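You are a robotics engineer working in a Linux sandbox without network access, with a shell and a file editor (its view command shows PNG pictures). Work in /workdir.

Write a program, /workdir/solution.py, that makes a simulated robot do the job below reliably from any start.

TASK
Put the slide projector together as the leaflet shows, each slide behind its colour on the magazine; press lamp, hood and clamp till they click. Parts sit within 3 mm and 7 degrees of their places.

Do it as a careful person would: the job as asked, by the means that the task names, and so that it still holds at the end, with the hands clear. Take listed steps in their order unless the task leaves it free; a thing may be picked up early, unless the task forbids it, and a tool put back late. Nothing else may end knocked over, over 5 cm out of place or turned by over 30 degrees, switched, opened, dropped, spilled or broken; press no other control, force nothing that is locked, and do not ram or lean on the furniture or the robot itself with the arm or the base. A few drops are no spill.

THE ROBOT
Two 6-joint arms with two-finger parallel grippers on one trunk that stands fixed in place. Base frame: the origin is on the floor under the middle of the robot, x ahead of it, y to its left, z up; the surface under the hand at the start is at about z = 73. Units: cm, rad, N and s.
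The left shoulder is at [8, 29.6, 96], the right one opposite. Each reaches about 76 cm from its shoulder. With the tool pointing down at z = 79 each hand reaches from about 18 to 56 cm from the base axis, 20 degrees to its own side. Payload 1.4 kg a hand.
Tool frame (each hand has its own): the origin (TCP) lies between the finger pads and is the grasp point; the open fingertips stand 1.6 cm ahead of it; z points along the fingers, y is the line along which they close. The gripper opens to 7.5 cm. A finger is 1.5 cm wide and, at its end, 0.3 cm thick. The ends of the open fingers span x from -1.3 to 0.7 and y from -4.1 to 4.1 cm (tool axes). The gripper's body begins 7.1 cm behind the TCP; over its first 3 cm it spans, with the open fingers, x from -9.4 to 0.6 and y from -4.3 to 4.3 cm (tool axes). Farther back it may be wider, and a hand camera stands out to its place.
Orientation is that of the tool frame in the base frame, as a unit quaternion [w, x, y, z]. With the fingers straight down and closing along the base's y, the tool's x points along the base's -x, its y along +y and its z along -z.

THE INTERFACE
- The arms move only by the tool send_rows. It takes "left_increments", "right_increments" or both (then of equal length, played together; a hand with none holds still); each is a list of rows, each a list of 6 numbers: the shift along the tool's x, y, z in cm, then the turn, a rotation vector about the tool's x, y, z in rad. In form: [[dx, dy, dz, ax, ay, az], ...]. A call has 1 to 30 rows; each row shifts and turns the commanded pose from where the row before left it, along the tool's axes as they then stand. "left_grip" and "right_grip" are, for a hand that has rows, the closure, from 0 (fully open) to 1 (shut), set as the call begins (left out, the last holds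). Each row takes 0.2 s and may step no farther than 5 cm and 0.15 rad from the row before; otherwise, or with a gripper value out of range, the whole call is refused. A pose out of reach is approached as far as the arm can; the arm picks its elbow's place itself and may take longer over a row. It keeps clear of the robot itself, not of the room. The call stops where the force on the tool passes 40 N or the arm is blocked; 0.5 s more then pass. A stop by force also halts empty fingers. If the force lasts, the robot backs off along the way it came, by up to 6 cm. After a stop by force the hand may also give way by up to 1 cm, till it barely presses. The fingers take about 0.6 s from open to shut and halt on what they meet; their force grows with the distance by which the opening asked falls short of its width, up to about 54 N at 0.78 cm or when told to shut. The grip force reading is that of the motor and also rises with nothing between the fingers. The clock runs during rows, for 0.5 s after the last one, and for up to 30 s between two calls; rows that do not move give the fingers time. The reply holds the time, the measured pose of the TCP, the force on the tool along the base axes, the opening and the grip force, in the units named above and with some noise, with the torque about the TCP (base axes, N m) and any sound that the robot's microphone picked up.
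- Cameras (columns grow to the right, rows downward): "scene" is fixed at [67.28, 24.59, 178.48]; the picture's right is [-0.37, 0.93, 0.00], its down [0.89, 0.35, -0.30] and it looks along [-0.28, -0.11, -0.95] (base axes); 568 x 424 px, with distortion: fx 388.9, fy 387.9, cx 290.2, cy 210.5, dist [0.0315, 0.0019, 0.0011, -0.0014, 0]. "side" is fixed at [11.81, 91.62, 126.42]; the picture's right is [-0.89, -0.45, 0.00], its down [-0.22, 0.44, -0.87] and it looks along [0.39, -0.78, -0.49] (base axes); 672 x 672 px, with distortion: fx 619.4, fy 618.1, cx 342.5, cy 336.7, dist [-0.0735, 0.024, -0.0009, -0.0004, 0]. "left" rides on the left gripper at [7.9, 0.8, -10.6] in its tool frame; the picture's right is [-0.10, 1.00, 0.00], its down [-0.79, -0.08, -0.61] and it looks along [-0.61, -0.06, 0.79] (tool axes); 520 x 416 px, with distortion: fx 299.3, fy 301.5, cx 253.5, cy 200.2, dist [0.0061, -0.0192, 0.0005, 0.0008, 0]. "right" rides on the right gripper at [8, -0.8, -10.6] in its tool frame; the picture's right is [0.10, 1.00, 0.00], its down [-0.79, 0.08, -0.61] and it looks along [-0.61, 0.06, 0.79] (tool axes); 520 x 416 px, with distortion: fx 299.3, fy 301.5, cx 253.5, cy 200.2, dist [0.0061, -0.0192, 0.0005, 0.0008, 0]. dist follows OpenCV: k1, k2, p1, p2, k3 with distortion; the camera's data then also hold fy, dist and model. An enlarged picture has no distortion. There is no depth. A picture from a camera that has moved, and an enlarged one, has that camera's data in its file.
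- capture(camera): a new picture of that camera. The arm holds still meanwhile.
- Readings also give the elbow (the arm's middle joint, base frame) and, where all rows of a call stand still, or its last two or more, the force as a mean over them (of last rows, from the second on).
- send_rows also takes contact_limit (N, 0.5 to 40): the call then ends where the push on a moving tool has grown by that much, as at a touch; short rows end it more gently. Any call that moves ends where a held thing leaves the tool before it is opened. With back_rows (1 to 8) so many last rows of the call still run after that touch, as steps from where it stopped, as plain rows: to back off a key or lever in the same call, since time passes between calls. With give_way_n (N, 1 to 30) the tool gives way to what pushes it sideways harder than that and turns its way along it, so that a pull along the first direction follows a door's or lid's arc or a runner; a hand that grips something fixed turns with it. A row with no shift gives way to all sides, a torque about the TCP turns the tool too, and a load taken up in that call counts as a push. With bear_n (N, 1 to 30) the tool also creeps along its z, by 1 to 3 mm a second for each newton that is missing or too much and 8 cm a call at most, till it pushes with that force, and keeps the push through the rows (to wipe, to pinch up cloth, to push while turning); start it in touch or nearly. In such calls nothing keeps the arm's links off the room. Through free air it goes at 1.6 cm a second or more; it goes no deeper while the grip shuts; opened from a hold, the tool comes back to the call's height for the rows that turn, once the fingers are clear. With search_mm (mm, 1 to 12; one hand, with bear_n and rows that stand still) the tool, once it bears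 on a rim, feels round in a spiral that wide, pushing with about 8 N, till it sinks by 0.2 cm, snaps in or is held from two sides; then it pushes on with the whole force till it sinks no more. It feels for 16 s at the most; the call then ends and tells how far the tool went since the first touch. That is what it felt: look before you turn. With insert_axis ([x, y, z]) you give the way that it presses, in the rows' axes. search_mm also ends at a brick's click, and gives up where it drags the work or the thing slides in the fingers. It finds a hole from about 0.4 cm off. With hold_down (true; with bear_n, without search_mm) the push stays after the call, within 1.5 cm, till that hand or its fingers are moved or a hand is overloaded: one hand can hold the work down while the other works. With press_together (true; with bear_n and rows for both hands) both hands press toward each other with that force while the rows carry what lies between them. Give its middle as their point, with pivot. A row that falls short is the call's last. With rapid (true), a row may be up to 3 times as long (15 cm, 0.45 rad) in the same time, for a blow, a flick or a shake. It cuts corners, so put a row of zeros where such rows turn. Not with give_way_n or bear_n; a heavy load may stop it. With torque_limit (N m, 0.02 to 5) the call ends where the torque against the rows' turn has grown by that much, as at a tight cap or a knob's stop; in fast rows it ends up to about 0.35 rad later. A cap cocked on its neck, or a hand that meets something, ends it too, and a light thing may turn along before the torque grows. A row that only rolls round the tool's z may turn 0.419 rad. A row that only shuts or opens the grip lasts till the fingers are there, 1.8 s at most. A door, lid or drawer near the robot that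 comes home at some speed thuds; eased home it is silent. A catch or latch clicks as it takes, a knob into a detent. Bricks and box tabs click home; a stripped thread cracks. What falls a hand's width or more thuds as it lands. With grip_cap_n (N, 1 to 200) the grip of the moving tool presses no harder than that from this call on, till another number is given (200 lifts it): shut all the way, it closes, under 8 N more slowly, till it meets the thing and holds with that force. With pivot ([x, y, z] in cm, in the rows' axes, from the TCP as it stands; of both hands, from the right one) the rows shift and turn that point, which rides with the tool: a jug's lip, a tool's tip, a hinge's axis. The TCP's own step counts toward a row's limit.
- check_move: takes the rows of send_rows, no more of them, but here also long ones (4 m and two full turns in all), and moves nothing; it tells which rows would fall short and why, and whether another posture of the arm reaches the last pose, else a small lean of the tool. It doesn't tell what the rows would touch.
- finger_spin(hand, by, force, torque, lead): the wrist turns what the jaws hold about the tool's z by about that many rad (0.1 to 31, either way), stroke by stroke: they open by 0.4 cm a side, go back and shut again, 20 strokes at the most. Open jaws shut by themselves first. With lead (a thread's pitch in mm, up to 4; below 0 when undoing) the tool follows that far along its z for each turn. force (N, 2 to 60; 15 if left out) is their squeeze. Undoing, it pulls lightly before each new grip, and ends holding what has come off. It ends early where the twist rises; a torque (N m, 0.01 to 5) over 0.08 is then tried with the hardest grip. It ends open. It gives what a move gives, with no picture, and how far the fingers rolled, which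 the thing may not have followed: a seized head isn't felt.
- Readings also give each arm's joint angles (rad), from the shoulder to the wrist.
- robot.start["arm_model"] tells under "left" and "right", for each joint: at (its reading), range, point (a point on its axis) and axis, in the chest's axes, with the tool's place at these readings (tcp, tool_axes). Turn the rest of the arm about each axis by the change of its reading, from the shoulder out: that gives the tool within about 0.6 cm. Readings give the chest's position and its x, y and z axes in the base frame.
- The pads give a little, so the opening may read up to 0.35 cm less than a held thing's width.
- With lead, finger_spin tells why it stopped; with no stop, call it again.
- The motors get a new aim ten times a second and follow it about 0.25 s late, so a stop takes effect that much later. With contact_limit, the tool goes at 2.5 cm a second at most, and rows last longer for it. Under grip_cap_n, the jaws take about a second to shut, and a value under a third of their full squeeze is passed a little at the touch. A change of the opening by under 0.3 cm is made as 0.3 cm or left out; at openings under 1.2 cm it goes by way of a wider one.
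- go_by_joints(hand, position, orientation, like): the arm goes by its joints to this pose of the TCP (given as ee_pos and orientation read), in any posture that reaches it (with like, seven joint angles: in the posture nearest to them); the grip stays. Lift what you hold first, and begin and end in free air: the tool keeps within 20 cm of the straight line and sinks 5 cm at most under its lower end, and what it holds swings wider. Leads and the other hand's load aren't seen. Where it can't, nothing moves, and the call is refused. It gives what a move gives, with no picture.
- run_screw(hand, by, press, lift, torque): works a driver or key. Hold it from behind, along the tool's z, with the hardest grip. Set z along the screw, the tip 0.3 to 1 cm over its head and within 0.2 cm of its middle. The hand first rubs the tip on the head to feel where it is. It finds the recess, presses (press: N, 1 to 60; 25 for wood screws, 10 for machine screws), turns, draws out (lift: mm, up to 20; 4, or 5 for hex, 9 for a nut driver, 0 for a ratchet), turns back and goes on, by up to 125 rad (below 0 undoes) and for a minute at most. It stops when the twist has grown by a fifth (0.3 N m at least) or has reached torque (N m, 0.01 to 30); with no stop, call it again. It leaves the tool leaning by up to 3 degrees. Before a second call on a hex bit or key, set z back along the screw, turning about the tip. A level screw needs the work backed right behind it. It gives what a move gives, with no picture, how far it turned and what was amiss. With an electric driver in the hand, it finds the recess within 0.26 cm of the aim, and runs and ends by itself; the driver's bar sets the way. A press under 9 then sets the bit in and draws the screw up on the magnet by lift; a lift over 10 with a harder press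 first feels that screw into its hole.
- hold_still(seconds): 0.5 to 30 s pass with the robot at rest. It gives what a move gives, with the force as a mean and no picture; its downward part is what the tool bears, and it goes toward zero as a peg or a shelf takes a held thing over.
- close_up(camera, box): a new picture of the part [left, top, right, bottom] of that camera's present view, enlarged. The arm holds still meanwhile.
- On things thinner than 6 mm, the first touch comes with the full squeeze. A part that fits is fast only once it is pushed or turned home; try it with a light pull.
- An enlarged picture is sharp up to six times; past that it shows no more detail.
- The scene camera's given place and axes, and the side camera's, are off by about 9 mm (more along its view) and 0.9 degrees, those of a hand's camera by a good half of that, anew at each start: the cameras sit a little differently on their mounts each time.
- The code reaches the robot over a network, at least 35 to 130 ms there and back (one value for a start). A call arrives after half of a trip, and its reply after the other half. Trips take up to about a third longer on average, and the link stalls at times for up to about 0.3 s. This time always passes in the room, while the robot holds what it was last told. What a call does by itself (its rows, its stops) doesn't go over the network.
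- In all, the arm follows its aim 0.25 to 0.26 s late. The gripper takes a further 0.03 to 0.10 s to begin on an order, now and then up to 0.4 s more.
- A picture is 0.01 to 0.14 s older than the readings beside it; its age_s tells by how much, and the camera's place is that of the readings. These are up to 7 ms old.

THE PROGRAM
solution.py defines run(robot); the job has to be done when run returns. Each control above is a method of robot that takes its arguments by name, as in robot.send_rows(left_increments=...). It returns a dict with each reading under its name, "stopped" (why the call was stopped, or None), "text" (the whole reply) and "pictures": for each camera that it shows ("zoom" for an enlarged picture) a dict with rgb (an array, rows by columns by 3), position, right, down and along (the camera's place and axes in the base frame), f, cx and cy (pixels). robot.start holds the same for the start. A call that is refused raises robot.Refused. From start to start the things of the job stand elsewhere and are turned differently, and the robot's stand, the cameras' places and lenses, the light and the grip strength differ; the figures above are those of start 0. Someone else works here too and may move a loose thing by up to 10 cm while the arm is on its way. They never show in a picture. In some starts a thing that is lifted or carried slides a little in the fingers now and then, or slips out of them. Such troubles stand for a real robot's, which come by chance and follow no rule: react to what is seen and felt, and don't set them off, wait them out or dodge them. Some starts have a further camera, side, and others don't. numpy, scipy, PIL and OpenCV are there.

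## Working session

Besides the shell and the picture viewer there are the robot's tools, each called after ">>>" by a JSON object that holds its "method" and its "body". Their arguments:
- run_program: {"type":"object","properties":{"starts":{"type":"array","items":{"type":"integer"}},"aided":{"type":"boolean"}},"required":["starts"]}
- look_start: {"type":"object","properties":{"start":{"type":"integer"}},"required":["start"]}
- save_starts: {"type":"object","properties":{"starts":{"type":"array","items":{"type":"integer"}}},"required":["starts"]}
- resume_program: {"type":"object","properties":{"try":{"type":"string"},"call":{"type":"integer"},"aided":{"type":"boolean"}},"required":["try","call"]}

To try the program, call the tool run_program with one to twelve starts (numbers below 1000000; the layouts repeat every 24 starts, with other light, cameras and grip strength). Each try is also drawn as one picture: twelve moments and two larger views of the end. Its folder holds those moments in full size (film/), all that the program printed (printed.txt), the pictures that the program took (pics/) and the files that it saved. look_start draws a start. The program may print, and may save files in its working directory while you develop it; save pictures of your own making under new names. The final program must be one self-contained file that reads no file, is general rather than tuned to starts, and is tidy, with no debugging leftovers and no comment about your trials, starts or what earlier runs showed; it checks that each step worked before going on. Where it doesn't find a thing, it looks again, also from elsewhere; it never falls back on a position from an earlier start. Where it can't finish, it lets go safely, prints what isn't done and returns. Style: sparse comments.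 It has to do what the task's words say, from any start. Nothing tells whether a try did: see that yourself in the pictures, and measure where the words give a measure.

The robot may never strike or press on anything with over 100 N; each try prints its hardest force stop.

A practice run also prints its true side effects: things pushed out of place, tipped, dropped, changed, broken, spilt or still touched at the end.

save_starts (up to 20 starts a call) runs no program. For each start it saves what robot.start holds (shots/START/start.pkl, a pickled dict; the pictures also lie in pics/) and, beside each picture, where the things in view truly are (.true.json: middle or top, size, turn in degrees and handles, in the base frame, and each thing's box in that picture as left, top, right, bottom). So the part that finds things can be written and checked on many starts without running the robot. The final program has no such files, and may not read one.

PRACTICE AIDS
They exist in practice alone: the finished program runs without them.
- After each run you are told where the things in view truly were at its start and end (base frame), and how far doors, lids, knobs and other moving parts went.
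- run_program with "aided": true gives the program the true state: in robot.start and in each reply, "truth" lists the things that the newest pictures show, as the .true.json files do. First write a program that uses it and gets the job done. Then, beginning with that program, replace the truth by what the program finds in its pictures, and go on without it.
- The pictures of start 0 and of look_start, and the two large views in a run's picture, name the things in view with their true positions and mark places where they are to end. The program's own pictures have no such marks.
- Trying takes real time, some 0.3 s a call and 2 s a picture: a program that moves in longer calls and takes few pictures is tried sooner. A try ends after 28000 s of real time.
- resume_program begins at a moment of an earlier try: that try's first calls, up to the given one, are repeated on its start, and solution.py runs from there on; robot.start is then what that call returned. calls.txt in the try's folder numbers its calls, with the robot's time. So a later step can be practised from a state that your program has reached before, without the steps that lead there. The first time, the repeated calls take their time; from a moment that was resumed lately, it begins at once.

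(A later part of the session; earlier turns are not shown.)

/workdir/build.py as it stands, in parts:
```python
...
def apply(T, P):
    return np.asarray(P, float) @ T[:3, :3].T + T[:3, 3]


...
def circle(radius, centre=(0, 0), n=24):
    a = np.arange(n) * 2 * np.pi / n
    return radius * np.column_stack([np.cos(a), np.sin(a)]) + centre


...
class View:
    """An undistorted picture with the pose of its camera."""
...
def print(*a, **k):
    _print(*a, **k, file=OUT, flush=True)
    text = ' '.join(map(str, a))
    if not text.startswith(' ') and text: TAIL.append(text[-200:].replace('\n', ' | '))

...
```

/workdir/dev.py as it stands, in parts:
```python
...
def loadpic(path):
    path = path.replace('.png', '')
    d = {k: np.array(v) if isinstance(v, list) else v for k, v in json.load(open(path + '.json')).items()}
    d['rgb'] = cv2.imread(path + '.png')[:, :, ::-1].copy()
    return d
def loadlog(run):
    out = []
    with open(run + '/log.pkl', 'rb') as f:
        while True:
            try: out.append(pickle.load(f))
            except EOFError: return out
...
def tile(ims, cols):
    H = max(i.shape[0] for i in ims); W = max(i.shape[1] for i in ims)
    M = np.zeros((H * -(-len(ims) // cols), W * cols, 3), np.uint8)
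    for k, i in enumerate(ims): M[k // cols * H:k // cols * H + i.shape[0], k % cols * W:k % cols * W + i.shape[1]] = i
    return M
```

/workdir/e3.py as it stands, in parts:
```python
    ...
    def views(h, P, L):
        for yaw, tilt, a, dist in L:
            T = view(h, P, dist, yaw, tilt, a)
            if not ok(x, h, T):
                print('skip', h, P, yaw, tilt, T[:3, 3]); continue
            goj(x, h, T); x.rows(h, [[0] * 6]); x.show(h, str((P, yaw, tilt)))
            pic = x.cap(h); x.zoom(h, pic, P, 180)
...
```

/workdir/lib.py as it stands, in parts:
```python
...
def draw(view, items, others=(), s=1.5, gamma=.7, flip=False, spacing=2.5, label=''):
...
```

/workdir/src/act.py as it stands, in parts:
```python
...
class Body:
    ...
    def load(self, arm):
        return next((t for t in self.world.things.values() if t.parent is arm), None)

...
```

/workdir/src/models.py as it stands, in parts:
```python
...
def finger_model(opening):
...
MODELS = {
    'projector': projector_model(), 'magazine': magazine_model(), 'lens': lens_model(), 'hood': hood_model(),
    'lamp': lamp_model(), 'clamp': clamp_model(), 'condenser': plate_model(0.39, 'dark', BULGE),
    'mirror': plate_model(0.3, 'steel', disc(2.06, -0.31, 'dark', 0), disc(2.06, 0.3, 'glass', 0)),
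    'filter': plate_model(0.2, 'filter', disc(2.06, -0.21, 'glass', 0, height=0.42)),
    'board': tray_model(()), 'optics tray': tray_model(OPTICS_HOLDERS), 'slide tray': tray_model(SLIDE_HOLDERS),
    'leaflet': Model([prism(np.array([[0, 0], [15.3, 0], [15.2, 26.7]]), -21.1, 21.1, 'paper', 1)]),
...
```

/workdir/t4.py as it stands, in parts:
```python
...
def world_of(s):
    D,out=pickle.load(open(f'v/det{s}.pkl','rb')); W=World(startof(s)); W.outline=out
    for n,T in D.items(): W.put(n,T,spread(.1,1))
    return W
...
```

>>> {"method": "run_program", "body": {"starts": [8,15]}}

```text
start 8: the program ran to its end; ended at 85 s after 35 calls; force stops 0; side effects: none; picture: runs/017_start8/film.png
truly, at the start (base frame, cm): slide projector middle [47.2, -3.9, 77.8], turned -93.0 degrees; lamp mirror middle [34.1, 33.7, 76.3], turned -89.0 degrees; condenser middle [33.1, 28.8, 76.3], turned 153.0 degrees; heat filter middle [34.3, 18.7, 76.3], turned -89.0 degrees; condenser middle [42.8, 26.6, 76.3], turned -166.0 degrees; projection lens middle [63.3, -22.3, 75.2], turned -88.0 degrees; slide magazine middle [45.0, -32.3, 75.1], turned -88.0 degrees; green slide middle [35.0, -32.3, 76.3], turned -88.0 degrees; red slide middle [34.7, -23.3, 76.3], turned -88.0 degrees; white slide middle [35.3, -41.3, 76.3], turned -88.0 degrees; blue slide middle [35.1, -35.3, 76.3], turned -88.0 degrees; yellow slide middle [34.9, -29.3, 76.3], turned -88.0 degrees; purple slide middle [35.2, -38.3, 76.3], turned -88.0 degrees; orange slide middle [34.8, -26.3, 76.3], turned -88.0 degrees; projector lamp middle [36.3, 13.7, 74.4], turned 19.0 degrees; lamp hood middle [58.2, 27.0, 78.1], turned 156.0 degrees
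truly, at the end (base frame, cm): slide projector middle [47.2, -3.9, 77.8], turned -93.0 degrees; lamp mirror middle [34.1, 33.7, 76.3], turned -89.0 degrees; condenser middle [33.1, 28.8, 76.3], turned 153.0 degrees; heat filter middle [34.3, 18.7, 76.3], turned -89.0 degrees; condenser middle [42.8, 26.6, 76.3], turned -166.0 degrees; projection lens middle [63.3, -22.3, 75.2], turned -88.0 degrees; slide magazine middle [45.0, -32.3, 75.1], turned -88.0 degrees; green slide middle [35.0, -32.3, 76.3], turned -88.0 degrees; red slide middle [34.7, -23.3, 76.3], turned -88.0 degrees; white slide middle [35.3, -41.3, 76.3], turned -88.0 degrees; blue slide middle [35.1, -35.3, 76.3], turned -88.0 degrees; yellow slide middle [34.9, -29.3, 76.3], turned -88.0 degrees; purple slide middle [35.2, -38.3, 76.3], turned -88.0 degrees; orange slide middle [34.8, -26.3, 76.3], turned -88.0 degrees; projector lamp middle [39.2, 13.7, 74.4], turned -174.0 degrees; lamp hood middle [58.2, 27.0, 78.1], turned 156.0 degrees
== lamp (call 27)
uble(f'the {arm.side} arm was stopped: {stopped}') | <run_path>.Trouble: the left arm was stopped: stopped in row 8 (left hand): the held thing left the tool; the commanded pose is now the measured one | 
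cpu 24.857098371

start 15: the program ran to its end; ended at 749 s after 340 calls; force stops 0; side effects: proj slide green is still touched; picture: runs/017_start15/film.png
truly, at the start (base frame, cm): slide projector middle [44.5, 6.0, 77.8], turned -90.0 degrees; lamp mirror middle [34.0, 40.2, 76.3], turned -88.0 degrees; condenser middle [47.5, 34.8, 76.3], turned -9.0 degrees; heat filter middle [34.6, 25.2, 76.3], turned -88.0 degrees; condenser middle [42.4, 39.4, 76.3], turned -147.0 degrees; projection lens middle [53.5, -11.8, 75.7], turned -37.0 degrees; slide magazine middle [44.0, -23.3, 75.1], turned -90.0 degrees; green slide middle [34.0, -23.0, 76.3], turned -90.0 degrees; red slide middle [34.0, -14.0, 76.3], turned -90.0 degrees; white slide middle [34.0, -32.0, 76.3], turned -90.0 degrees; blue slide middle [34.0, -26.0, 76.3], turned -90.0 degrees; yellow slide middle [34.0, -20.0, 76.3], turned -90.0 degrees; purple slide middle [34.0, -29.0, 76.3], turned -90.0 degrees; orange slide middle [34.0, -17.0, 76.3], turned -90.0 degrees; projector lamp middle [40.8, 25.7, 74.9], turned 81.0 degrees; lamp hood middle [62.2, 36.2, 77.9], turned 41.0 degrees
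truly, at the end (base frame, cm): slide projector middle [44.5, 6.0, 77.8], turned -90.0 degrees; lamp mirror middle [48.5, 17.0, 79.3], turned -90.0 degrees; condenser middle [48.5, 11.0, 79.3], turned -90.0 degrees; heat filter middle [48.5, 8.8, 79.3], turned -91.0 degrees; condenser middle [48.5, 6.6, 79.3], turned 89.0 degrees; projection lens middle [48.5, -2.9, 79.3], turned -90.0 degrees; slide magazine middle [39.7, 4.3, 77.3], turned -90.0 degrees; green slide middle [39.5, 9.6, 81.7], turned -88.0 degrees; red slide middle [34.0, -14.0, 76.3], turned -90.0 degrees; white slide middle [34.0, -32.0, 76.3], turned -90.0 degrees; blue slide middle [34.0, -26.0, 76.3], turned -90.0 degrees; yellow slide middle [34.0, -20.0, 76.3], turned -90.0 degrees; purple slide middle [34.0, -29.0, 76.3], turned -90.0 degrees; orange slide middle [34.0, -17.0, 76.3], turned -90.0 degrees; projector lamp middle [48.5, 14.1, 79.0], turned -171.0 degrees; lamp hood middle [48.5, 11.8, 80.3], turned -90.0 degrees
magazine misfit (np.float64(0.03767501535937008), np.float64(0.004799110427809662)) [ 0.98 -4.82  3.  ] 0
== green (call 327)
 1746, in set_in |     watch() |     ~~~~~^^ |   File "solution.py", line 1730, in watch |     raise Trouble(f'the {thing.name} is not seen in the hand') | <run_path>.Trouble: the green is not seen in the hand | 
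cpu 82.089096546
```

```bash
cd /workdir && tail -22 runs/017_start8/trace.txt | head -12 | cut -c1-220; echo; grep -v "^    #\|^    @" runs/017_start15/trace.txt | cut -c1-200 | head -150; grep -n -i "sound\|click\|heard\|thud" runs/017_start15/trace.txt | cut -c1-250
```

```text
    ~~~~~~~~~~~~^^
  File "solution.py", line 1839, in run
    self.fit_part(name, seat)
    ~~~~~~~~~~~~~^^^^^^^^^^^^
  File "solution.py", line 1885, in wrapper
    out = plain(self, *a, **k)
  File "solution.py", line 1815, in fit_part
    self.pick(thing, move)
    ~~~~~~~~~^^^^^^^^^^^^^
  File "solution.py", line 1885, in wrapper
    out = plain(self, *a, **k)
  File "solution.py", line 1703, in pick

== lamp (call 25)
  approach
  plan lamp L g=192 w=2.2 cost=4.55 tilts 1>0 via [38.5 49.4 74.1] 2.4s
  plan lamp L g=192 w=2.2 cost=4.15 tilts 1>0 via [38.5 49.4 74.1] 2.3s
  pick
  set_in
  post_witness
    sink 0.28 miss [-0.28 -0.09  0.03] [-0.19 -0.02 -0.14]
  let_go
  approach
  plan lamp L g=203 w=2.2 cost=1.01 tilts 37>52  1.9s
  plan lamp L g=203 w=2.2 cost=0.55 tilts 36>52  1.9s
  pick
  set_in
  post_witness
    sink 0.08 miss [0.13 0.06 0.08] [ 0.06 -0.31 -0.05]
  let_go
  press
    press 6 [0.07 0.15 0.07]
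    press 10 [ 0.09  0.21 -0.  ]
    press 14 [ 0.12  0.19 -0.05]
    press 18 [ 0.21  0.19 -0.12]
    press 22 [ 0.02  0.24 -0.3 ]
    press 26 [-0.2   0.22 -0.47]
    press 30 [-0.32  0.22 -0.93]
    press 34 [-0.39  0.21 -1.03]
lamp misfit (np.float64(0.08532766434885439), np.float64(0.047312872402100734)) [-7.89  3.99  3.06] 0
== mirror (call 86)
  approach
  plan mirror L g=410 w=0.6 cost=0.34 tilts 8>7  0.9s
  plan mirror L g=410 w=0.6 cost=-0.06 tilts 8>7  0.9s
  pick
  set_in
  post_witness
    sink 0.97 miss [0.01 0.09 0.97] [0.07 0.   0.04]
    sink -0.04 miss [ 0.03  0.11 -0.04] [0.08 0.   0.04]
  let_go
mirror misfit (np.float64(0.07098451425243302), np.float64(0.009227943812932418)) [-11.05   3.99   6.25] 0
== condenser 1 (call 111)
  approach
  plan condenser 1 L g=386 w=5.0 cost=0.32 tilts 8>7  1.2s
  plan condenser 1 L g=386 w=5.0 cost=-0.08 tilts 8>7  1.2s
  pick
  set_in
  post_witness
    sink 0.64 miss [-0.01 -0.01  0.64] [-0.05 -0.01 -0.06]
    sink -0.03 miss [-0.06 -0.02 -0.03] [-0.12  0.08  0.11]
  let_go
condenser 1 misfit (np.float64(0.10883843599538867), np.float64(0.03498603788698995)) [-4.91  3.94  6.32] 0
== condenser 2 (call 136)
  approach
  plan condenser 2 L g=381 w=5.0 cost=0.36 tilts 16>15  1.2s
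  plan condenser 2 L g=381 w=5.0 cost=-0.04 tilts 16>15  1.2s
  pick
  set_in
  post_witness
    sink 0.86 miss [-0.03  0.06  0.86] [ 0.13 -0.11  0.12]
    sink -0.07 miss [ 0.02  0.05 -0.07] [ 0.13 -0.12  0.12]
  let_go
condenser 2 misfit (np.float64(0.12313953680019576), np.float64(0.011597409661496768)) [-0.68  4.08  6.25] 0
== filter (call 162)
  approach
  plan filter L g=218 w=0.4 cost=0.35 tilts 8>7  1.9s
  plan filter L g=218 w=0.4 cost=-0.05 tilts 8>7  1.9s
  pick
  set_in
  post_witness
    sink 0.85 miss [0.   0.02 0.85] [0.11 0.07 0.06]
    sink -0.05 miss [-0.02  0.08 -0.05] [0.11 0.07 0.06]
  let_go
filter misfit (np.float64(0.08290035118939142), np.float64(0.013147306986107886)) [-2.81  4.08  6.32] 0
== hood (call 186)
  approach
  plan hood L g=24 w=2.9 cost=3.70 tilts 18>22  0.2s
  plan hood L g=24 w=2.9 cost=3.32 tilts 18>22  0.2s
  pick
  set_in
  post_witness
    sink 4.84 miss [-0.09 -0.04  4.84] [-0.24  0.19  0.04]
    sink 3.54 miss [-0.06 -0.13  3.54] [-0.32  0.26  0.01]
    sink 2.16 miss [-0.13 -0.06  2.16] [-0.07  0.19 -0.03]
    sink 0.82 miss [-0.19 -0.05  0.82] [-0.1   0.34  0.13]
    sink 0.21 miss [-0.01 -0.01  0.21] [ 0.13 -0.12  0.13]
  let_go
  press
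    press 6 [-0.01 -0.09  0.06]
    press 10 [-0.02 -0.05 -0.  ]
    press 14 [ 0.05  0.03 -0.04]
    press 18 [ 0.05  0.05 -0.11]
    press 22 [-0.01  0.1  -0.28]
    press 26 [-0.19  0.13 -0.48]
    press 30 [-0.31  0.16 -0.97]
    press 34 [-0.31  0.25 -1.04]
hood misfit (np.float64(0.15601422766219572), np.float64(0.012889827291444117)) [-5.75  3.93  3.13] 0
== lens (call 235)
  approach
  plan lens L g=26 w=3.82 cost=4.04 tilts 39>30 via [37.  52.  75.2] 2.4s
  plan lens R g=75 w=3.82 cost=1.58 tilts 2>8  2.5s
  plan lens R g=75 w=3.82 cost=1.21 tilts 1>8  2.2s
  pick
  set_in
  post_witness
    sink 0.38 miss [ 0.09 -0.06  0.38] [-0.07 -0.08  0.15]
    sink -0.03 miss [-0.02 -0.06 -0.03] [0.18 0.   0.13]
  let_go
lens misfit (np.float64(0.060668958714898), np.float64(0.005815522408628315)) [8.95 4.01 6.35] 0
== clamp (call 266)
  approach
  plan clamp R g=9 w=5.38 cost=1.29 tilts 28>60  1.0s
  plan clamp R g=9 w=5.38 cost=0.93 tilts 16>60  1.0s
  pick
  set_in
  post_witness
    sink 0.52 miss [-0.13  0.09  0.52] [ 0.01  0.24 -0.24]
  let_go
  press
    press 6 [0.  0.1 0. ]
    press 10 [-0.06  0.19 -0.17]
    press 14 [-0.03  0.3  -0.29]
    press 18 [-0.17  0.15 -0.47]
    press 22 [-0.21  0.1  -0.64]
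    press 26 [-0.42 -0.03 -0.93]
    press 30 [-0.56 -0.09 -1.47]
    press 34 [-0.67 -0.03 -1.65]
clamp misfit (np.float64(0.7284341511962319), np.float64(0.025326657038445836)) [8.67 4.58 4.86] 0
== magazine (call 305)
  approach
  plan magazine R g=421 w=0.32 cost=2.64 tilts 15>15  0.5s
  plan magazine R g=421 w=0.32 cost=2.24 tilts 15>15  0.5s
  pick
  set_in
  post_witness
    sink -0.04 miss [-0.06 -0.06 -0.04] [-0.22  0.11  0.05]
  let_go
magazine misfit (np.float64(0.03767501535937008), np.float64(0.004799110427809662)) [ 0.98 -4.82  3.  ] 0
== green (call 327)
  approach
  plan green R g=414 w=0.3 cost=0.36 tilts 22>23  0.9s
  plan green R g=414 w=0.3 cost=-0.05 tilts 21>23  0.9s
  pick
  set_in
  post_witness
Traceback (most recent call last):
  File "solution.py", line 1920, in run
    Job(LOG).run()
    ~~~~~~~~~~~~^^
  File "solution.py", line 1839, in run
    self.fit_part(name, seat)
    ~~~~~~~~~~~~~^^^^^^^^^^^^
  File "solution.py", line 1885, in wrapper
92:    #79 t=194.0 l n=3 [48.54, 14.53, 83.24] F[-0.4, -0.3, 22.3] op=0.0/22.5  heard: snap
308:    #228 t=499.2 l n=3 [48.5, 12.0, 85.86] F[0.3, 0.2, 21.9] op=0.0/17.5  heard: snap
407:    #297 t=657.1 r n=4 [47.8, -2.0, 83.43] F[-0.7, -1.1, 18.2] op=0.0/31.2  heard: snap
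```

View /workdir/runs/017_start15/film.png

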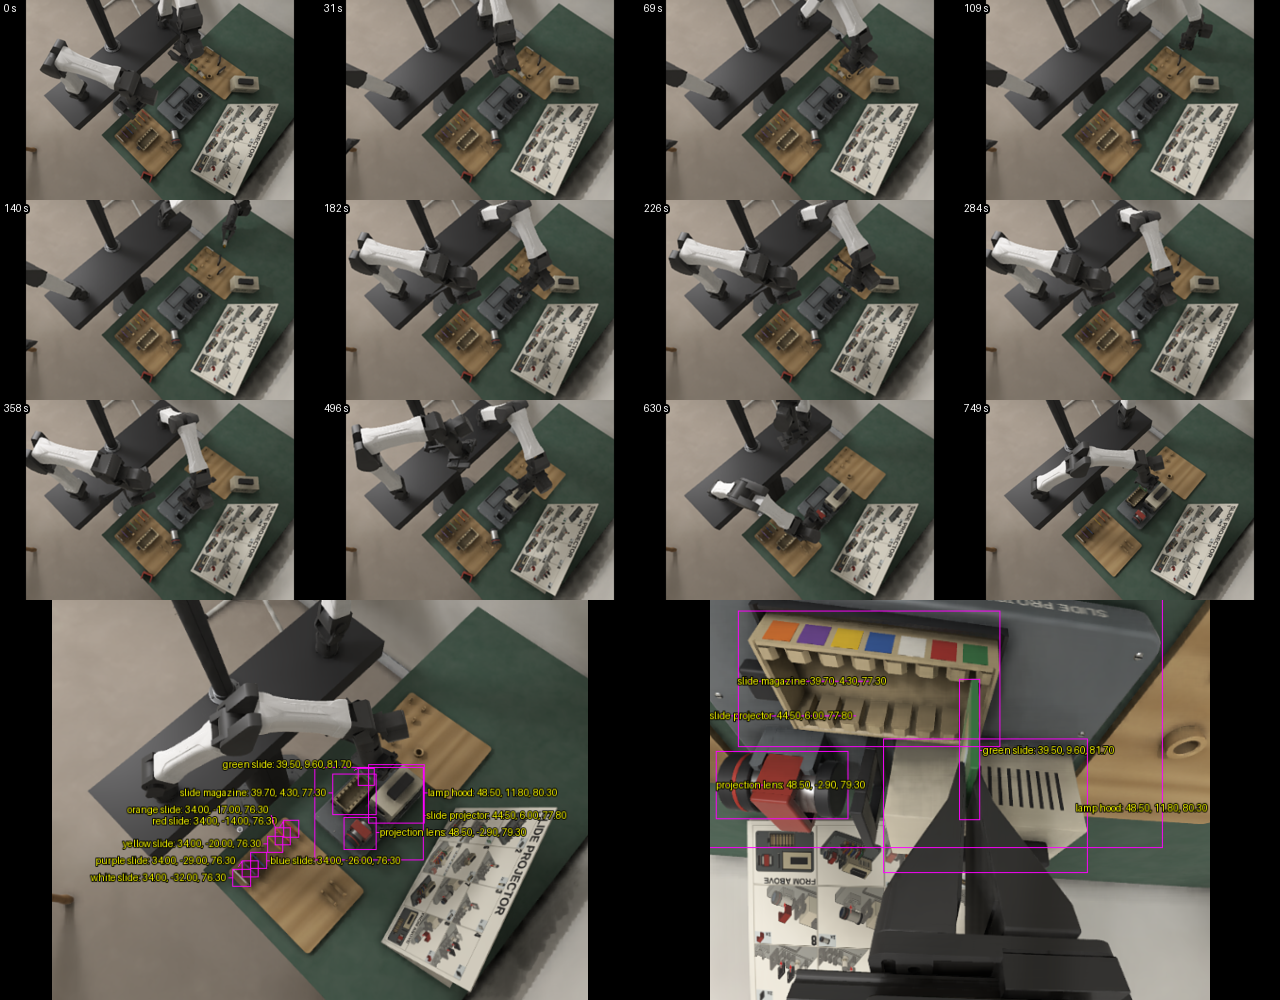

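```bash
cd /workdir && grep -n "== green" -A28 runs/017_start15/trace.txt | cut -c1-260; grep -n "== lamp" -A20 runs/017_start8/trace.txt | cut -c1-260; sed -n '/== clamp/,/== magazine/p' runs/017_start15/trace.txt | grep "@" | cut -c1-260; ls runs/017_start15/pics | tail -4
```

```text
454:== green (call 327)
455-  approach
456-  plan green R g=414 w=0.3 cost=0.36 tilts 22>23  0.9s
457-    #328 t=722.9 r n=14 [32.67, -22.51, 87.21] F[1.2, 0.4, 1.0] op=4.0/0.1 
458-    @329 r   slide tra 0.57/666/c2 d=0.25,0.4;   projector 0.65/48/c1 d=0.11,0.2;  *green 0.47/107/c1 d=0.03,1.3
459-  plan green R g=414 w=0.3 cost=-0.05 tilts 21>23  0.9s
460-  pick
461-    #330 t=728.5 r n=19 [32.98, -22.6, 81.91] F[0.6, -0.6, 0.1] op=1.21/0.0 
462-    @331 r   slide tra 0.53/730/c2 d=0.13,0.1;   projector 0.58/43/c1 d=0.05,0.1;  *green 0.51/98/c0 d=0.03,0.1
463-    #332 t=733.6 r n=21 [33.58, -22.58, 79.08] F[0.3, 0.0, -0.2] op=1.21/0.1 
464-    #333 t=735.4 r n=2 [33.55, -22.57, 79.1] F[0.2, 0.4, -0.2] op=0.25/29.5 
465-    #334 t=736.6 r n=3 [33.45, -22.62, 81.21] F[-1.0, 0.7, -0.3] op=0.25/30.0 
466-    #335 t=738.8 r n=8 [33.42, -22.65, 89.98] F[-0.4, -0.3, -0.8] op=0.25/30.2 
467-  set_in
468-    #336 t=742.3 r n=14 [39.05, 10.36, 90.36] F[0.1, -0.3, 0.2] op=0.25/30.6 
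469-  post_witness
470-    @337 r   projector 0.41/269/c1 d=0.23,0.4;   magazine 0.56/707/c2 d=0.11,0.3;   hood 0.77/600/c1 d=0.03,0.1;   optics tr 0.59/131/c4 d=0.54,0.4;  *green 0.56/104/c1 d=0.10,1.8
471-    #338 t=744.8 r n=5 [38.89, 10.76, 86.11] F[0.1, -0.1, 0.2] op=0.25/29.9 
472-    #339 t=748.6 r n=16 [38.84, 10.5, 84.74] F[-0.5, -1.6, 0.2] op=0.25/30.4 
473-    @340 r   magazine 0.58/900/c1 d=0.10,0.3;   projector 0.43/366/c1 d=0.04,0.1;   hood 0.77/511/c1 d=0.02,0.0;   optics tr 0.58/122/c3 d=0.12,0.1;  *green!! 0.40/95/c1 d=0.00,0.0
474-Traceback (most recent call last):
475-  File "solution.py", line 1920, in run
476-    Job(LOG).run()
477-    ~~~~~~~~~~~~^^
478-  File "solution.py", line 1839, in run
479-    self.fit_part(name, seat)
480-    ~~~~~~~~~~~~~^^^^^^^^^^^^
481-  File "solution.py", line 1885, in wrapper
482-    out = plain(self, *a, **k)
17:== lamp (call 27)
18-  approach
19-  plan lamp L g=138 w=2.2 cost=1.51 tilts 31>67  1.5s
20-    #28 t=69.4 l n=27 [35.45, 11.46, 85.87] F[0.9, -0.5, 0.6] op=4.0/0.0 
21-    @29 l   optics tr 0.66/193/c2 d=0.60,0.7;   projector 0.68/49/c2 d=0.15,0.2;  *lamp 0.70/166/c2 d=0.10,0.8
22-  plan lamp L g=138 w=2.2 cost=1.11 tilts 30>67  1.4s
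23-  pick
24-    #30 t=75.6 l n=20 [35.72, 12.27, 78.09] F[0.6, 0.0, -0.6] op=3.12/0.0 
25-    @31 l   optics tr 0.68/219/c1 d=0.18,0.2;   projector 0.63/59/c1 d=0.08,0.1;  *lamp 0.73/162/c0 d=0.03,0.1
26-    #32 t=80.7 l n=21 [36.18, 12.94, 75.36] F[1.0, 0.9, 0.2] op=3.12/0.0 
27-    #33 t=82.0 l n=2 [36.29, 12.85, 75.39] F[0.4, -0.4, 0.4] op=2.12/31.2 
28-    #34 t=83.2 l n=3 [36.15, 12.88, 77.29] F[-0.4, 0.4, -1.0] op=2.12/31.1 
29-    #35 t=85.4 l n=8 [36.13, 13.06, 85.9] F[-1.6, 1.0, 0.1] op=0.0/16.7 stopped in row 8 (left hand): the held thing left the tool; the commanded pose is now the measured one stopped in row 8 (left hand): the held thing left the tool; the commanded pose is 
30-Traceback (most recent call last):
31-  File "solution.py", line 1920, in run
32-    Job(LOG).run()
33-    ~~~~~~~~~~~~^^
34-  File "solution.py", line 1839, in run
35-    self.fit_part(name, seat)
36-    ~~~~~~~~~~~~~^^^^^^^^^^^^
37-  File "solution.py", line 1885, in wrapper
    @268 r   slide tra 0.78/71/c2 d=0.41,0.5;  *clamp 0.52/188/c5 d=0.81,13.7
    @270 r   slide tra 0.50/62/c0 d=0.09,0.1;  *clamp 0.49/239/c4 d=0.20,0.4
    @276 r   projector 0.56/376/c1 d=0.17,0.1;   optics tr 0.47/183/c1 d=0.05,0.1;   hood 0.57/92/c1 d=0.04,0.1;  *clamp 0.59/210/c7 d=0.22,5.8
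    @277 l   projector 0.62/321/c1 d=0.03,0.1;   slide tra 0.61/228/c2 d=0.05,0.0;   hood 0.85/67/c0 d=0.00,0.0;  *clamp 0.51/212/c10 d=0.30,1.5
    @280 r   projector 0.69/214/c0 d=0.11,0.2;  *clamp 0.59/151/c1 d=0.03,0.2
    @281 l   projector 0.58/455/c1 d=0.02,0.1;   slide tra 0.57/106/c2 d=0.05,0.0;   hood 0.87/74/c0 d=0.01,0.0;  *clamp 0.53/216/c3 d=0.11,0.4
    @289 r   projector 0.57/334/c1 d=0.06,0.2;   hood 0.49/139/c4 d=0.07,0.2;  *clamp 0.48/181/c5 d=0.40,2.2
    @291 r   projector 0.55/369/c1 d=0.04,0.1;   hood 0.47/128/c0 d=0.01,0.0;  *clamp 0.49/170/c2 d=0.11,0.2
    @304 r   projector 0.58/351/c1 d=0.17,0.2;   hood 0.49/116/c0 d=0.04,0.0;  *clamp 0.51/182/c8 d=0.16,0.3
    @305 l   projector 0.59/462/c0 d=0.02,0.0;   slide tra 0.48/232/c1 d=0.03,0.0;   hood 0.87/81/c0 d=0.01,0.0;  *clamp 0.58/207/c1 d=0.77,3.1
383_zoom.json
383_zoom.png
386_zoom.json
386_zoom.png
```

```bash
cd /workdir && ls runs/017_start15/pics | head -30 | tr '\n' ' '; ls runs/017_start15/pics | wc -l; cat > ov.py <<'EOF'
# ov.py RUN cols n... : overlays of believed poses on the pictures taken at calls n  ->  v/a.png
from lib import *
def allviews(run):
    V={}
    with open(run+'/views.pkl','rb') as f:
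        while True:
            try: x=pickle.load(f); V[x[0]]=x[1:]
            except EOFError: return V
def picsof(run):
    L=loadlog(run); files=sorted(glob.glob(run+'/pics/*_zoom.json')); key={}
    for f in files:
        d=json.load(open(f)); key[(round(d['cx'],1),round(d['cy'],1),*np.round(d['position'],1))]=f[:-5]
    out={}
    for i,(n,a,r) in enumerate(L):
        if n=='close_up':
            d=r['pictures']['zoom']; k=(round(float(d['cx']),1),round(float(d['cy']),1),*np.round(d['position'],1))
            if k in key: out[i]=key[k]
    return out
if __name__=='__main__':
    run=sys.argv[1]; V=allviews(run); P=picsof(run); ims=[]; S=float(os.environ.get('S',1.2))
    for n in map(int,sys.argv[3:]):
        if n not in P: print('no pic',n); continue
        pose,things,arms=V[n]; view=View(loadpic(P[n]),pose)
        items=[(MODELS[k.rstrip(' 12')],T) for k,T in things.items() if k!='leaflet']
        if os.environ.get('RAW'): items=[]
        ims.append(draw(view,items,[(finger_model(round(o,2)),T) for T,o in arms],S,flip=True,spacing=4,label=str(n)))
    cv2.imwrite('v/a.png',tile(ims,int(sys.argv[2])))
EOF
python ov.py runs/017_start15 3 268 277 281 289 304 305
```

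```text
000_left.json 000_left.png 000_right.json 000_right.png 000_scene.json 000_scene.png 000_side.json 000_side.png 004_scene.json 004_scene.png 005_zoom.json 005_zoom.png 006_zoom.json 006_zoom.png 007_zoom.json 007_zoom.png 008_zoom.json 008_zoom.png 009_zoom.json 009_zoom.png 010_zoom.json 010_zoom.png 011_zoom.json 011_zoom.png 015_zoom.json 015_zoom.png 017_zoom.json 017_zoom.png 020_zoom.json 020_zoom.png 212
```

View /workdir/v/a.png

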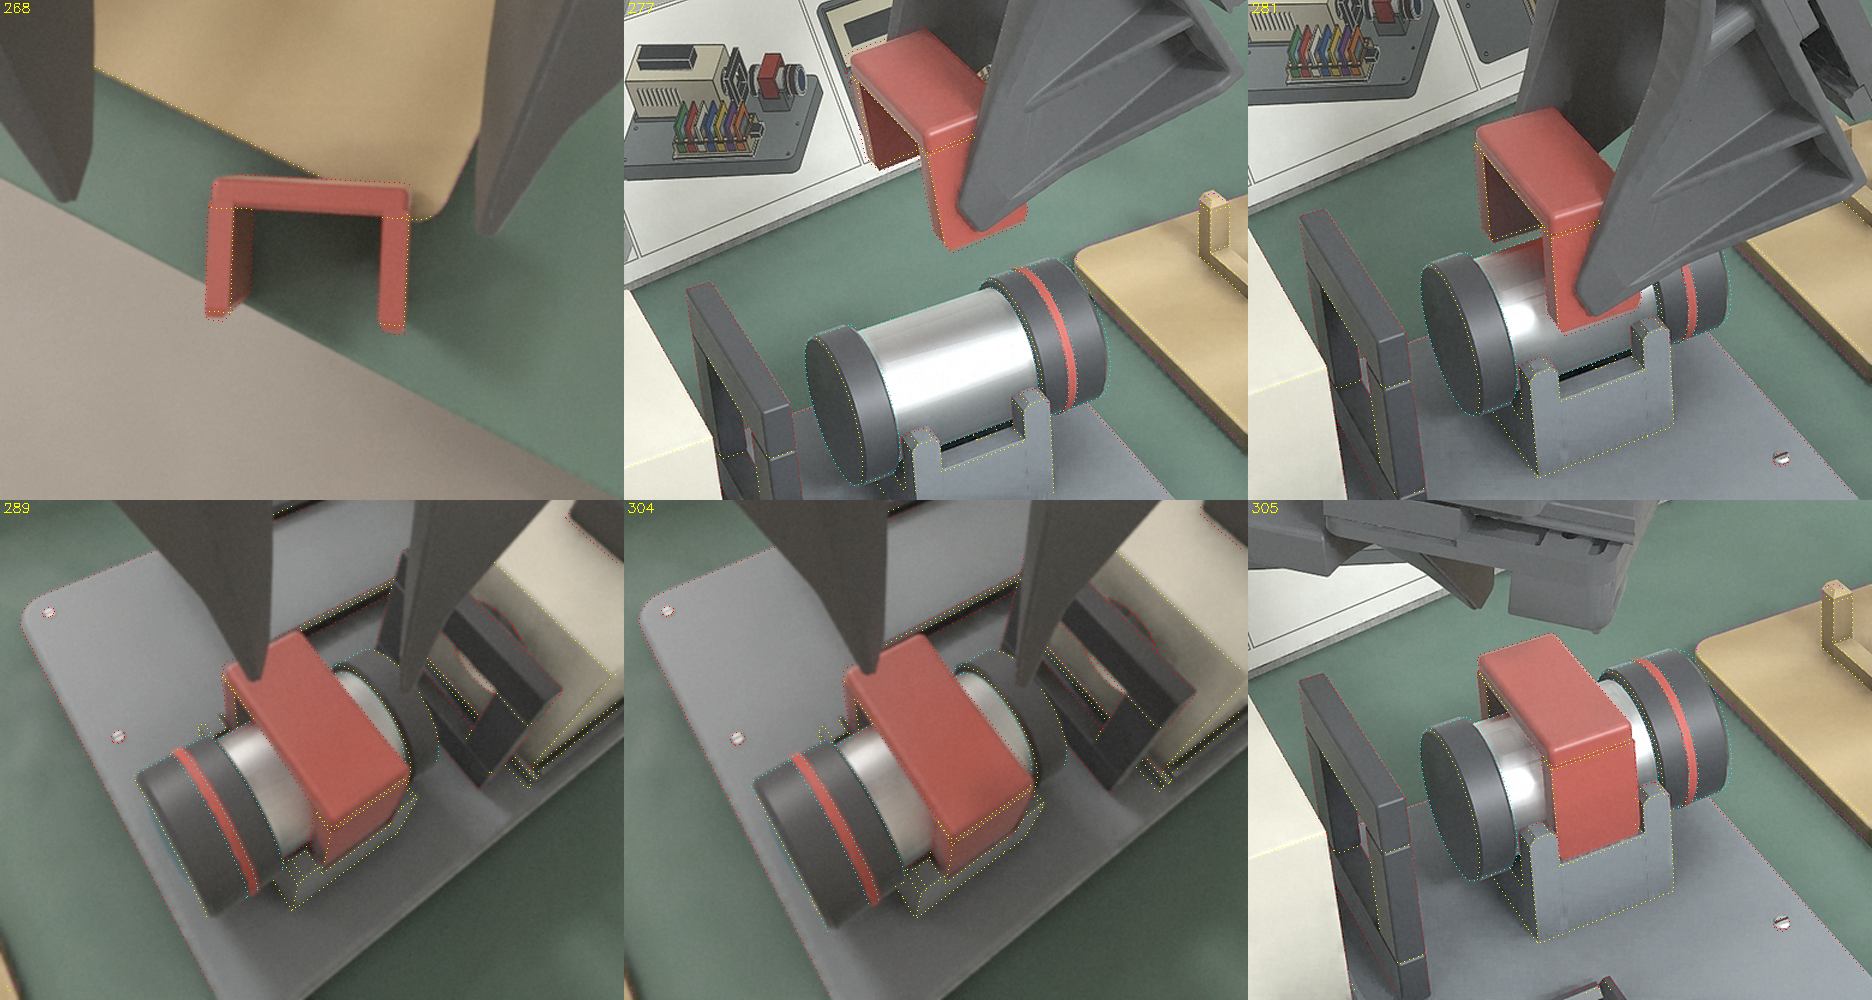

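```bash
cd /workdir
cat all24.sh; export OMP_NUM_THREADS=1 OPENBLAS_NUM_THREADS=1; sed -i 's/\[None,42\] if os.environ.get(.BOTH.) else \[42\]/[None,42] if os.environ.get("BOTH") else [None]/' t4.py; time bash all24.sh t4.py; cat t6.py
```

```text
export OMP_NUM_THREADS=1 OPENBLAS_NUM_THREADS=1
python $1 $(seq 0 11) > v/o1.txt 2>&1 & python $1 $(seq 12 23) > v/o2.txt 2>&1; wait; cat v/o1.txt v/o2.txt
0 None  LAMP: mirr0.4 cond0.4 cond0.4 filt0.4 HOOD: LENS:g clam*3.8 MAGA: gree0.4 oran0.3 16s
1 None  lamp*5.0 mirr0.4 cond0.4 cond0.6 filt0.4 hood4.6 LENS: CLAM: maga*5.5 gree1.0 oran0.6 13s
2 None  lamp*4.3 mirr0.4 cond0.5 cond0.6 filt0.5 hood2.0 lens*3.5 clam0.8 maga2.5 gree0.3 oran0.2 15s
3 None  lamp*4.5 mirr0.4 cond0.3 cond0.4 filt0.4 hood0.7 LENS:g CLAM:s maga*5.6 gree1.0 oran0.5 12s
4 None  lamp*4.9 mirr0.4 cond0.5 cond0.6 filt0.6 HOOD: LENS:g CLAM: MAGA: gree0.8 oran0.5 9s
5 None  lamp*5.1 mirr0.6 cond0.9 COND:s filt0.8 HOOD:sg LENS:sg CLAM:g MAGA: gree1.3 oran0.8 5s
6 None  lamp*5.2 mirr*4.0 cond0.7 COND: filt1.1 HOOD:sg LENS:s CLAM: MAGA:g gree3.5 oran1.1 8s
7 None  lamp*4.6 mirr0.3 cond0.4 cond0.5 filt1.0 HOOD:s LENS:sg CLAM:sg maga*5.5 gree0.4 oran0.8 9s
8 None  lamp1.1 mirr0.4 cond0.5 cond0.6 filt0.6 hood*4.0 lens0.5 clam1.3 maga2.5 gree0.2 oran0.2 12s
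9 None  lamp*5.6 mirr0.4 cond0.3 cond0.4 filt0.3 hood2.3 LENS:s clam*5.3 maga*6.0 gree0.6 oran0.4 12s
10 None  LAMP:s mirr0.4 cond0.3 COND:s filt0.4 hood*4.8 LENS:g clam*5.2 maga*5.6 gree0.8 oran0.6 10s
11 None  lamp*5.0 mirr*4.4 cond0.7 cond0.5 filt1.0 HOOD:g lens*3.9 CLAM:s MAGA:g gree3.0 oran0.7 11s
12 None  LAMP:s mirr0.3 cond0.3 cond0.4 filt0.4 hood0.5 lens*3.8 clam1.0 maga3.0 gree0.6 oran0.3 19s
13 None  LAMP:s mirr0.9 cond0.4 cond0.5 filt0.4 hood2.0 LENS:g CLAM:g MAGA:g gree2.0 oran2.6 11s
14 None  lamp*4.2 mirr1.0 cond0.4 cond0.5 filt0.5 hood*3.9 LENS:g CLAM:sg maga2.5 gree0.4 oran1.9 12s
15 None  lamp*4.6 mirr0.3 cond0.3 cond0.4 filt0.3 hood3.5 lens*4.0 clam1.3 maga2.9 gree0.4 oran0.3 15s
16 None  LAMP:s mirr0.4 cond0.5 COND:s filt0.6 HOOD: LENS: clam0.9 maga2.7 gree0.4 oran0.3 11s
17 None  lamp*4.7 mirr0.4 cond0.5 cond0.6 filt0.5 HOOD:g LENS:sg clam*4.1 maga*4.4 gree1.0 oran0.5 9s
18 None  lamp*4.6 mirr0.4 cond0.6 COND: filt0.5 HOOD:sg LENS:sg clam*4.4 maga*5.5 gree0.4 oran0.4 8s
19 None  LAMP:s mirr0.4 cond0.5 cond0.5 filt0.4 hood*4.7 lens*3.8 CLAM:s maga*3.9 gree0.5 oran0.3 12s
20 None  LAMP: mirr*3.9 cond*3.7 cond0.9 filt1.6 HOOD:g LENS:s CLAM:s MAGA:g GREE: oran0.8 9s
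21 None  LAMP:s mirr0.5 cond0.6 cond0.6 filt0.6 HOOD:g lens*4.9 CLAM: MAGA: gree0.5 oran0.3 9s
22 None  LAMP:s mirr1.1 COND:s COND:s filt1.2 HOOD:sg LENS:sg CLAM:g MAGA:g gree1.5 oran0.8 4s
23 None  lamp1.0 MIRR:g cond0.7 cond0.5 filt1.2 HOOD:sg LENS:s CLAM:s MAGA:g gree1.0 oran0.6 10s
from t4 import *
def diag(W,n):
    t=W[n]; st=start_station(t); g=st.grasps
    T=(st.poses[:,None]@g.poses).reshape(-1,4,4); op=np.minimum(g.widths+2*st.gaps[:,None],7.5).ravel()
    k=T[:,2,2]<-.35; T,op=T[k],op[k]
    e=np.array([ease(a,T,3) for a in W.arms]); ok=np.isfinite(e).any(0)
    c=t.centre; d=[np.linalg.norm(c[:2]-a.kin.base[:2]) for a in W.arms]; a=W.arms[int(np.argmin(d))]
    ax=t.pose[:3,2 if t.kind in('lamp',) else 0]; rad=unit(np.r_[c[:2]-a.kin.base[:2],0])
    line=f"{n:8s} c={c.round(1)} d={min(d):.0f} az={np.degrees(np.arctan2(np.cross(rad,ax)[2],rad@ax)):.0f} el={np.degrees(np.arcsin(ax[2])):.0f} reach={ok.sum()}"
    if ok.any(): line+=f" mintilt={np.degrees(np.arccos(-T[ok,2,2].min())):.0f}"
    T,op=T[ok],op[ok]
    def cl(sc): 
        o=np.zeros(len(T))
        for w in np.unique(op): o[op==w]=clearance(T[op==w],hand_at(w),ROOM,sc)
        return o
    if len(T):
      c0=cl([]); line+=f" table={(c0>0).sum()}({c0.max():.2f})"; al=c0>0
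      for m,x in W.things.items():
        if x is t: continue
        c1=cl([(x.model,x.pose)])>0
        if c1.sum()<(c0>0).sum(): line+=f" {m[:6]}={c1.sum()}"
        al&=c1
      line+=f" all={al.sum()}"
    return line
if __name__=='__main__':
  for a in sys.argv[1:]:
    n,ss=a.split(':')
    for s in map(int,ss.split(',')): print(s,diag(world_of(s),n.replace('_',' ')))
real	2m14.259s
user	4m18.325s
sys	0m0.864s
```

```bash
cd /workdir && cat > maps.py <<'EOF'
from t4 import *
COL={'projector':(150,150,150),'optics tray':(150,200,230),'slide tray':(150,200,230),'leaflet':(230,230,230),'hood':(90,150,160),'lens':(200,80,0),'lamp':(0,190,255),'clamp':(0,0,255),'magazine':(60,110,140),'condenser':(0,0,0),'mirror':(200,0,200),'filter':(0,160,0)}
def topmap(W,label,S=3.6):
    im=np.full((int(72*S),int(130*S),3),255,np.uint8)
    px=lambda P:np.stack([(68-P[...,1])*S,(88-P[...,0])*S],-1).round().astype(np.int32)
    cv2.fillPoly(im,[px(W.outline)],(215,240,215))
    for n,t in sorted(W.things.items(),key=lambda x:-x[1].model.radius):
        for k,s in enumerate(t.model.solids):
            c=COL.get(t.kind,(120,60,120))
            if k and t.model.radius>10: c=tuple(int(v*.6) for v in c)
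            if t.kind=='lamp' and k==0: c=(0,90,160)
            if t.kind=='lens' and k==3: c=(0,0,255)
            if t.kind=='hood' and k==2: c=(255,0,0)
            if t.kind=='magazine' and s.paint=='dark': c=(0,0,0)
            cv2.fillConvexPoly(im,cv2.convexHull(px(apply(t.pose,s.points))),c)
    for a in W.arms:
        for r,c in ((50,(0,200,0)),(61.6,(0,150,255)),(67,(0,0,255))): cv2.circle(im,tuple(px(a.kin.base).tolist()),int(r*S),c,1,cv2.LINE_AA)
    cv2.putText(im,label,(4,20),0,.7,(0,0,0),2)
    return cv2.copyMakeBorder(im,1,1,1,1,0)
if __name__=='__main__':
    cv2.imwrite('v/a.png',tile([topmap(world_of(s),str(s)) for s in range(24)],4))
EOF
python maps.py && echo ok
```

```text
ok
```

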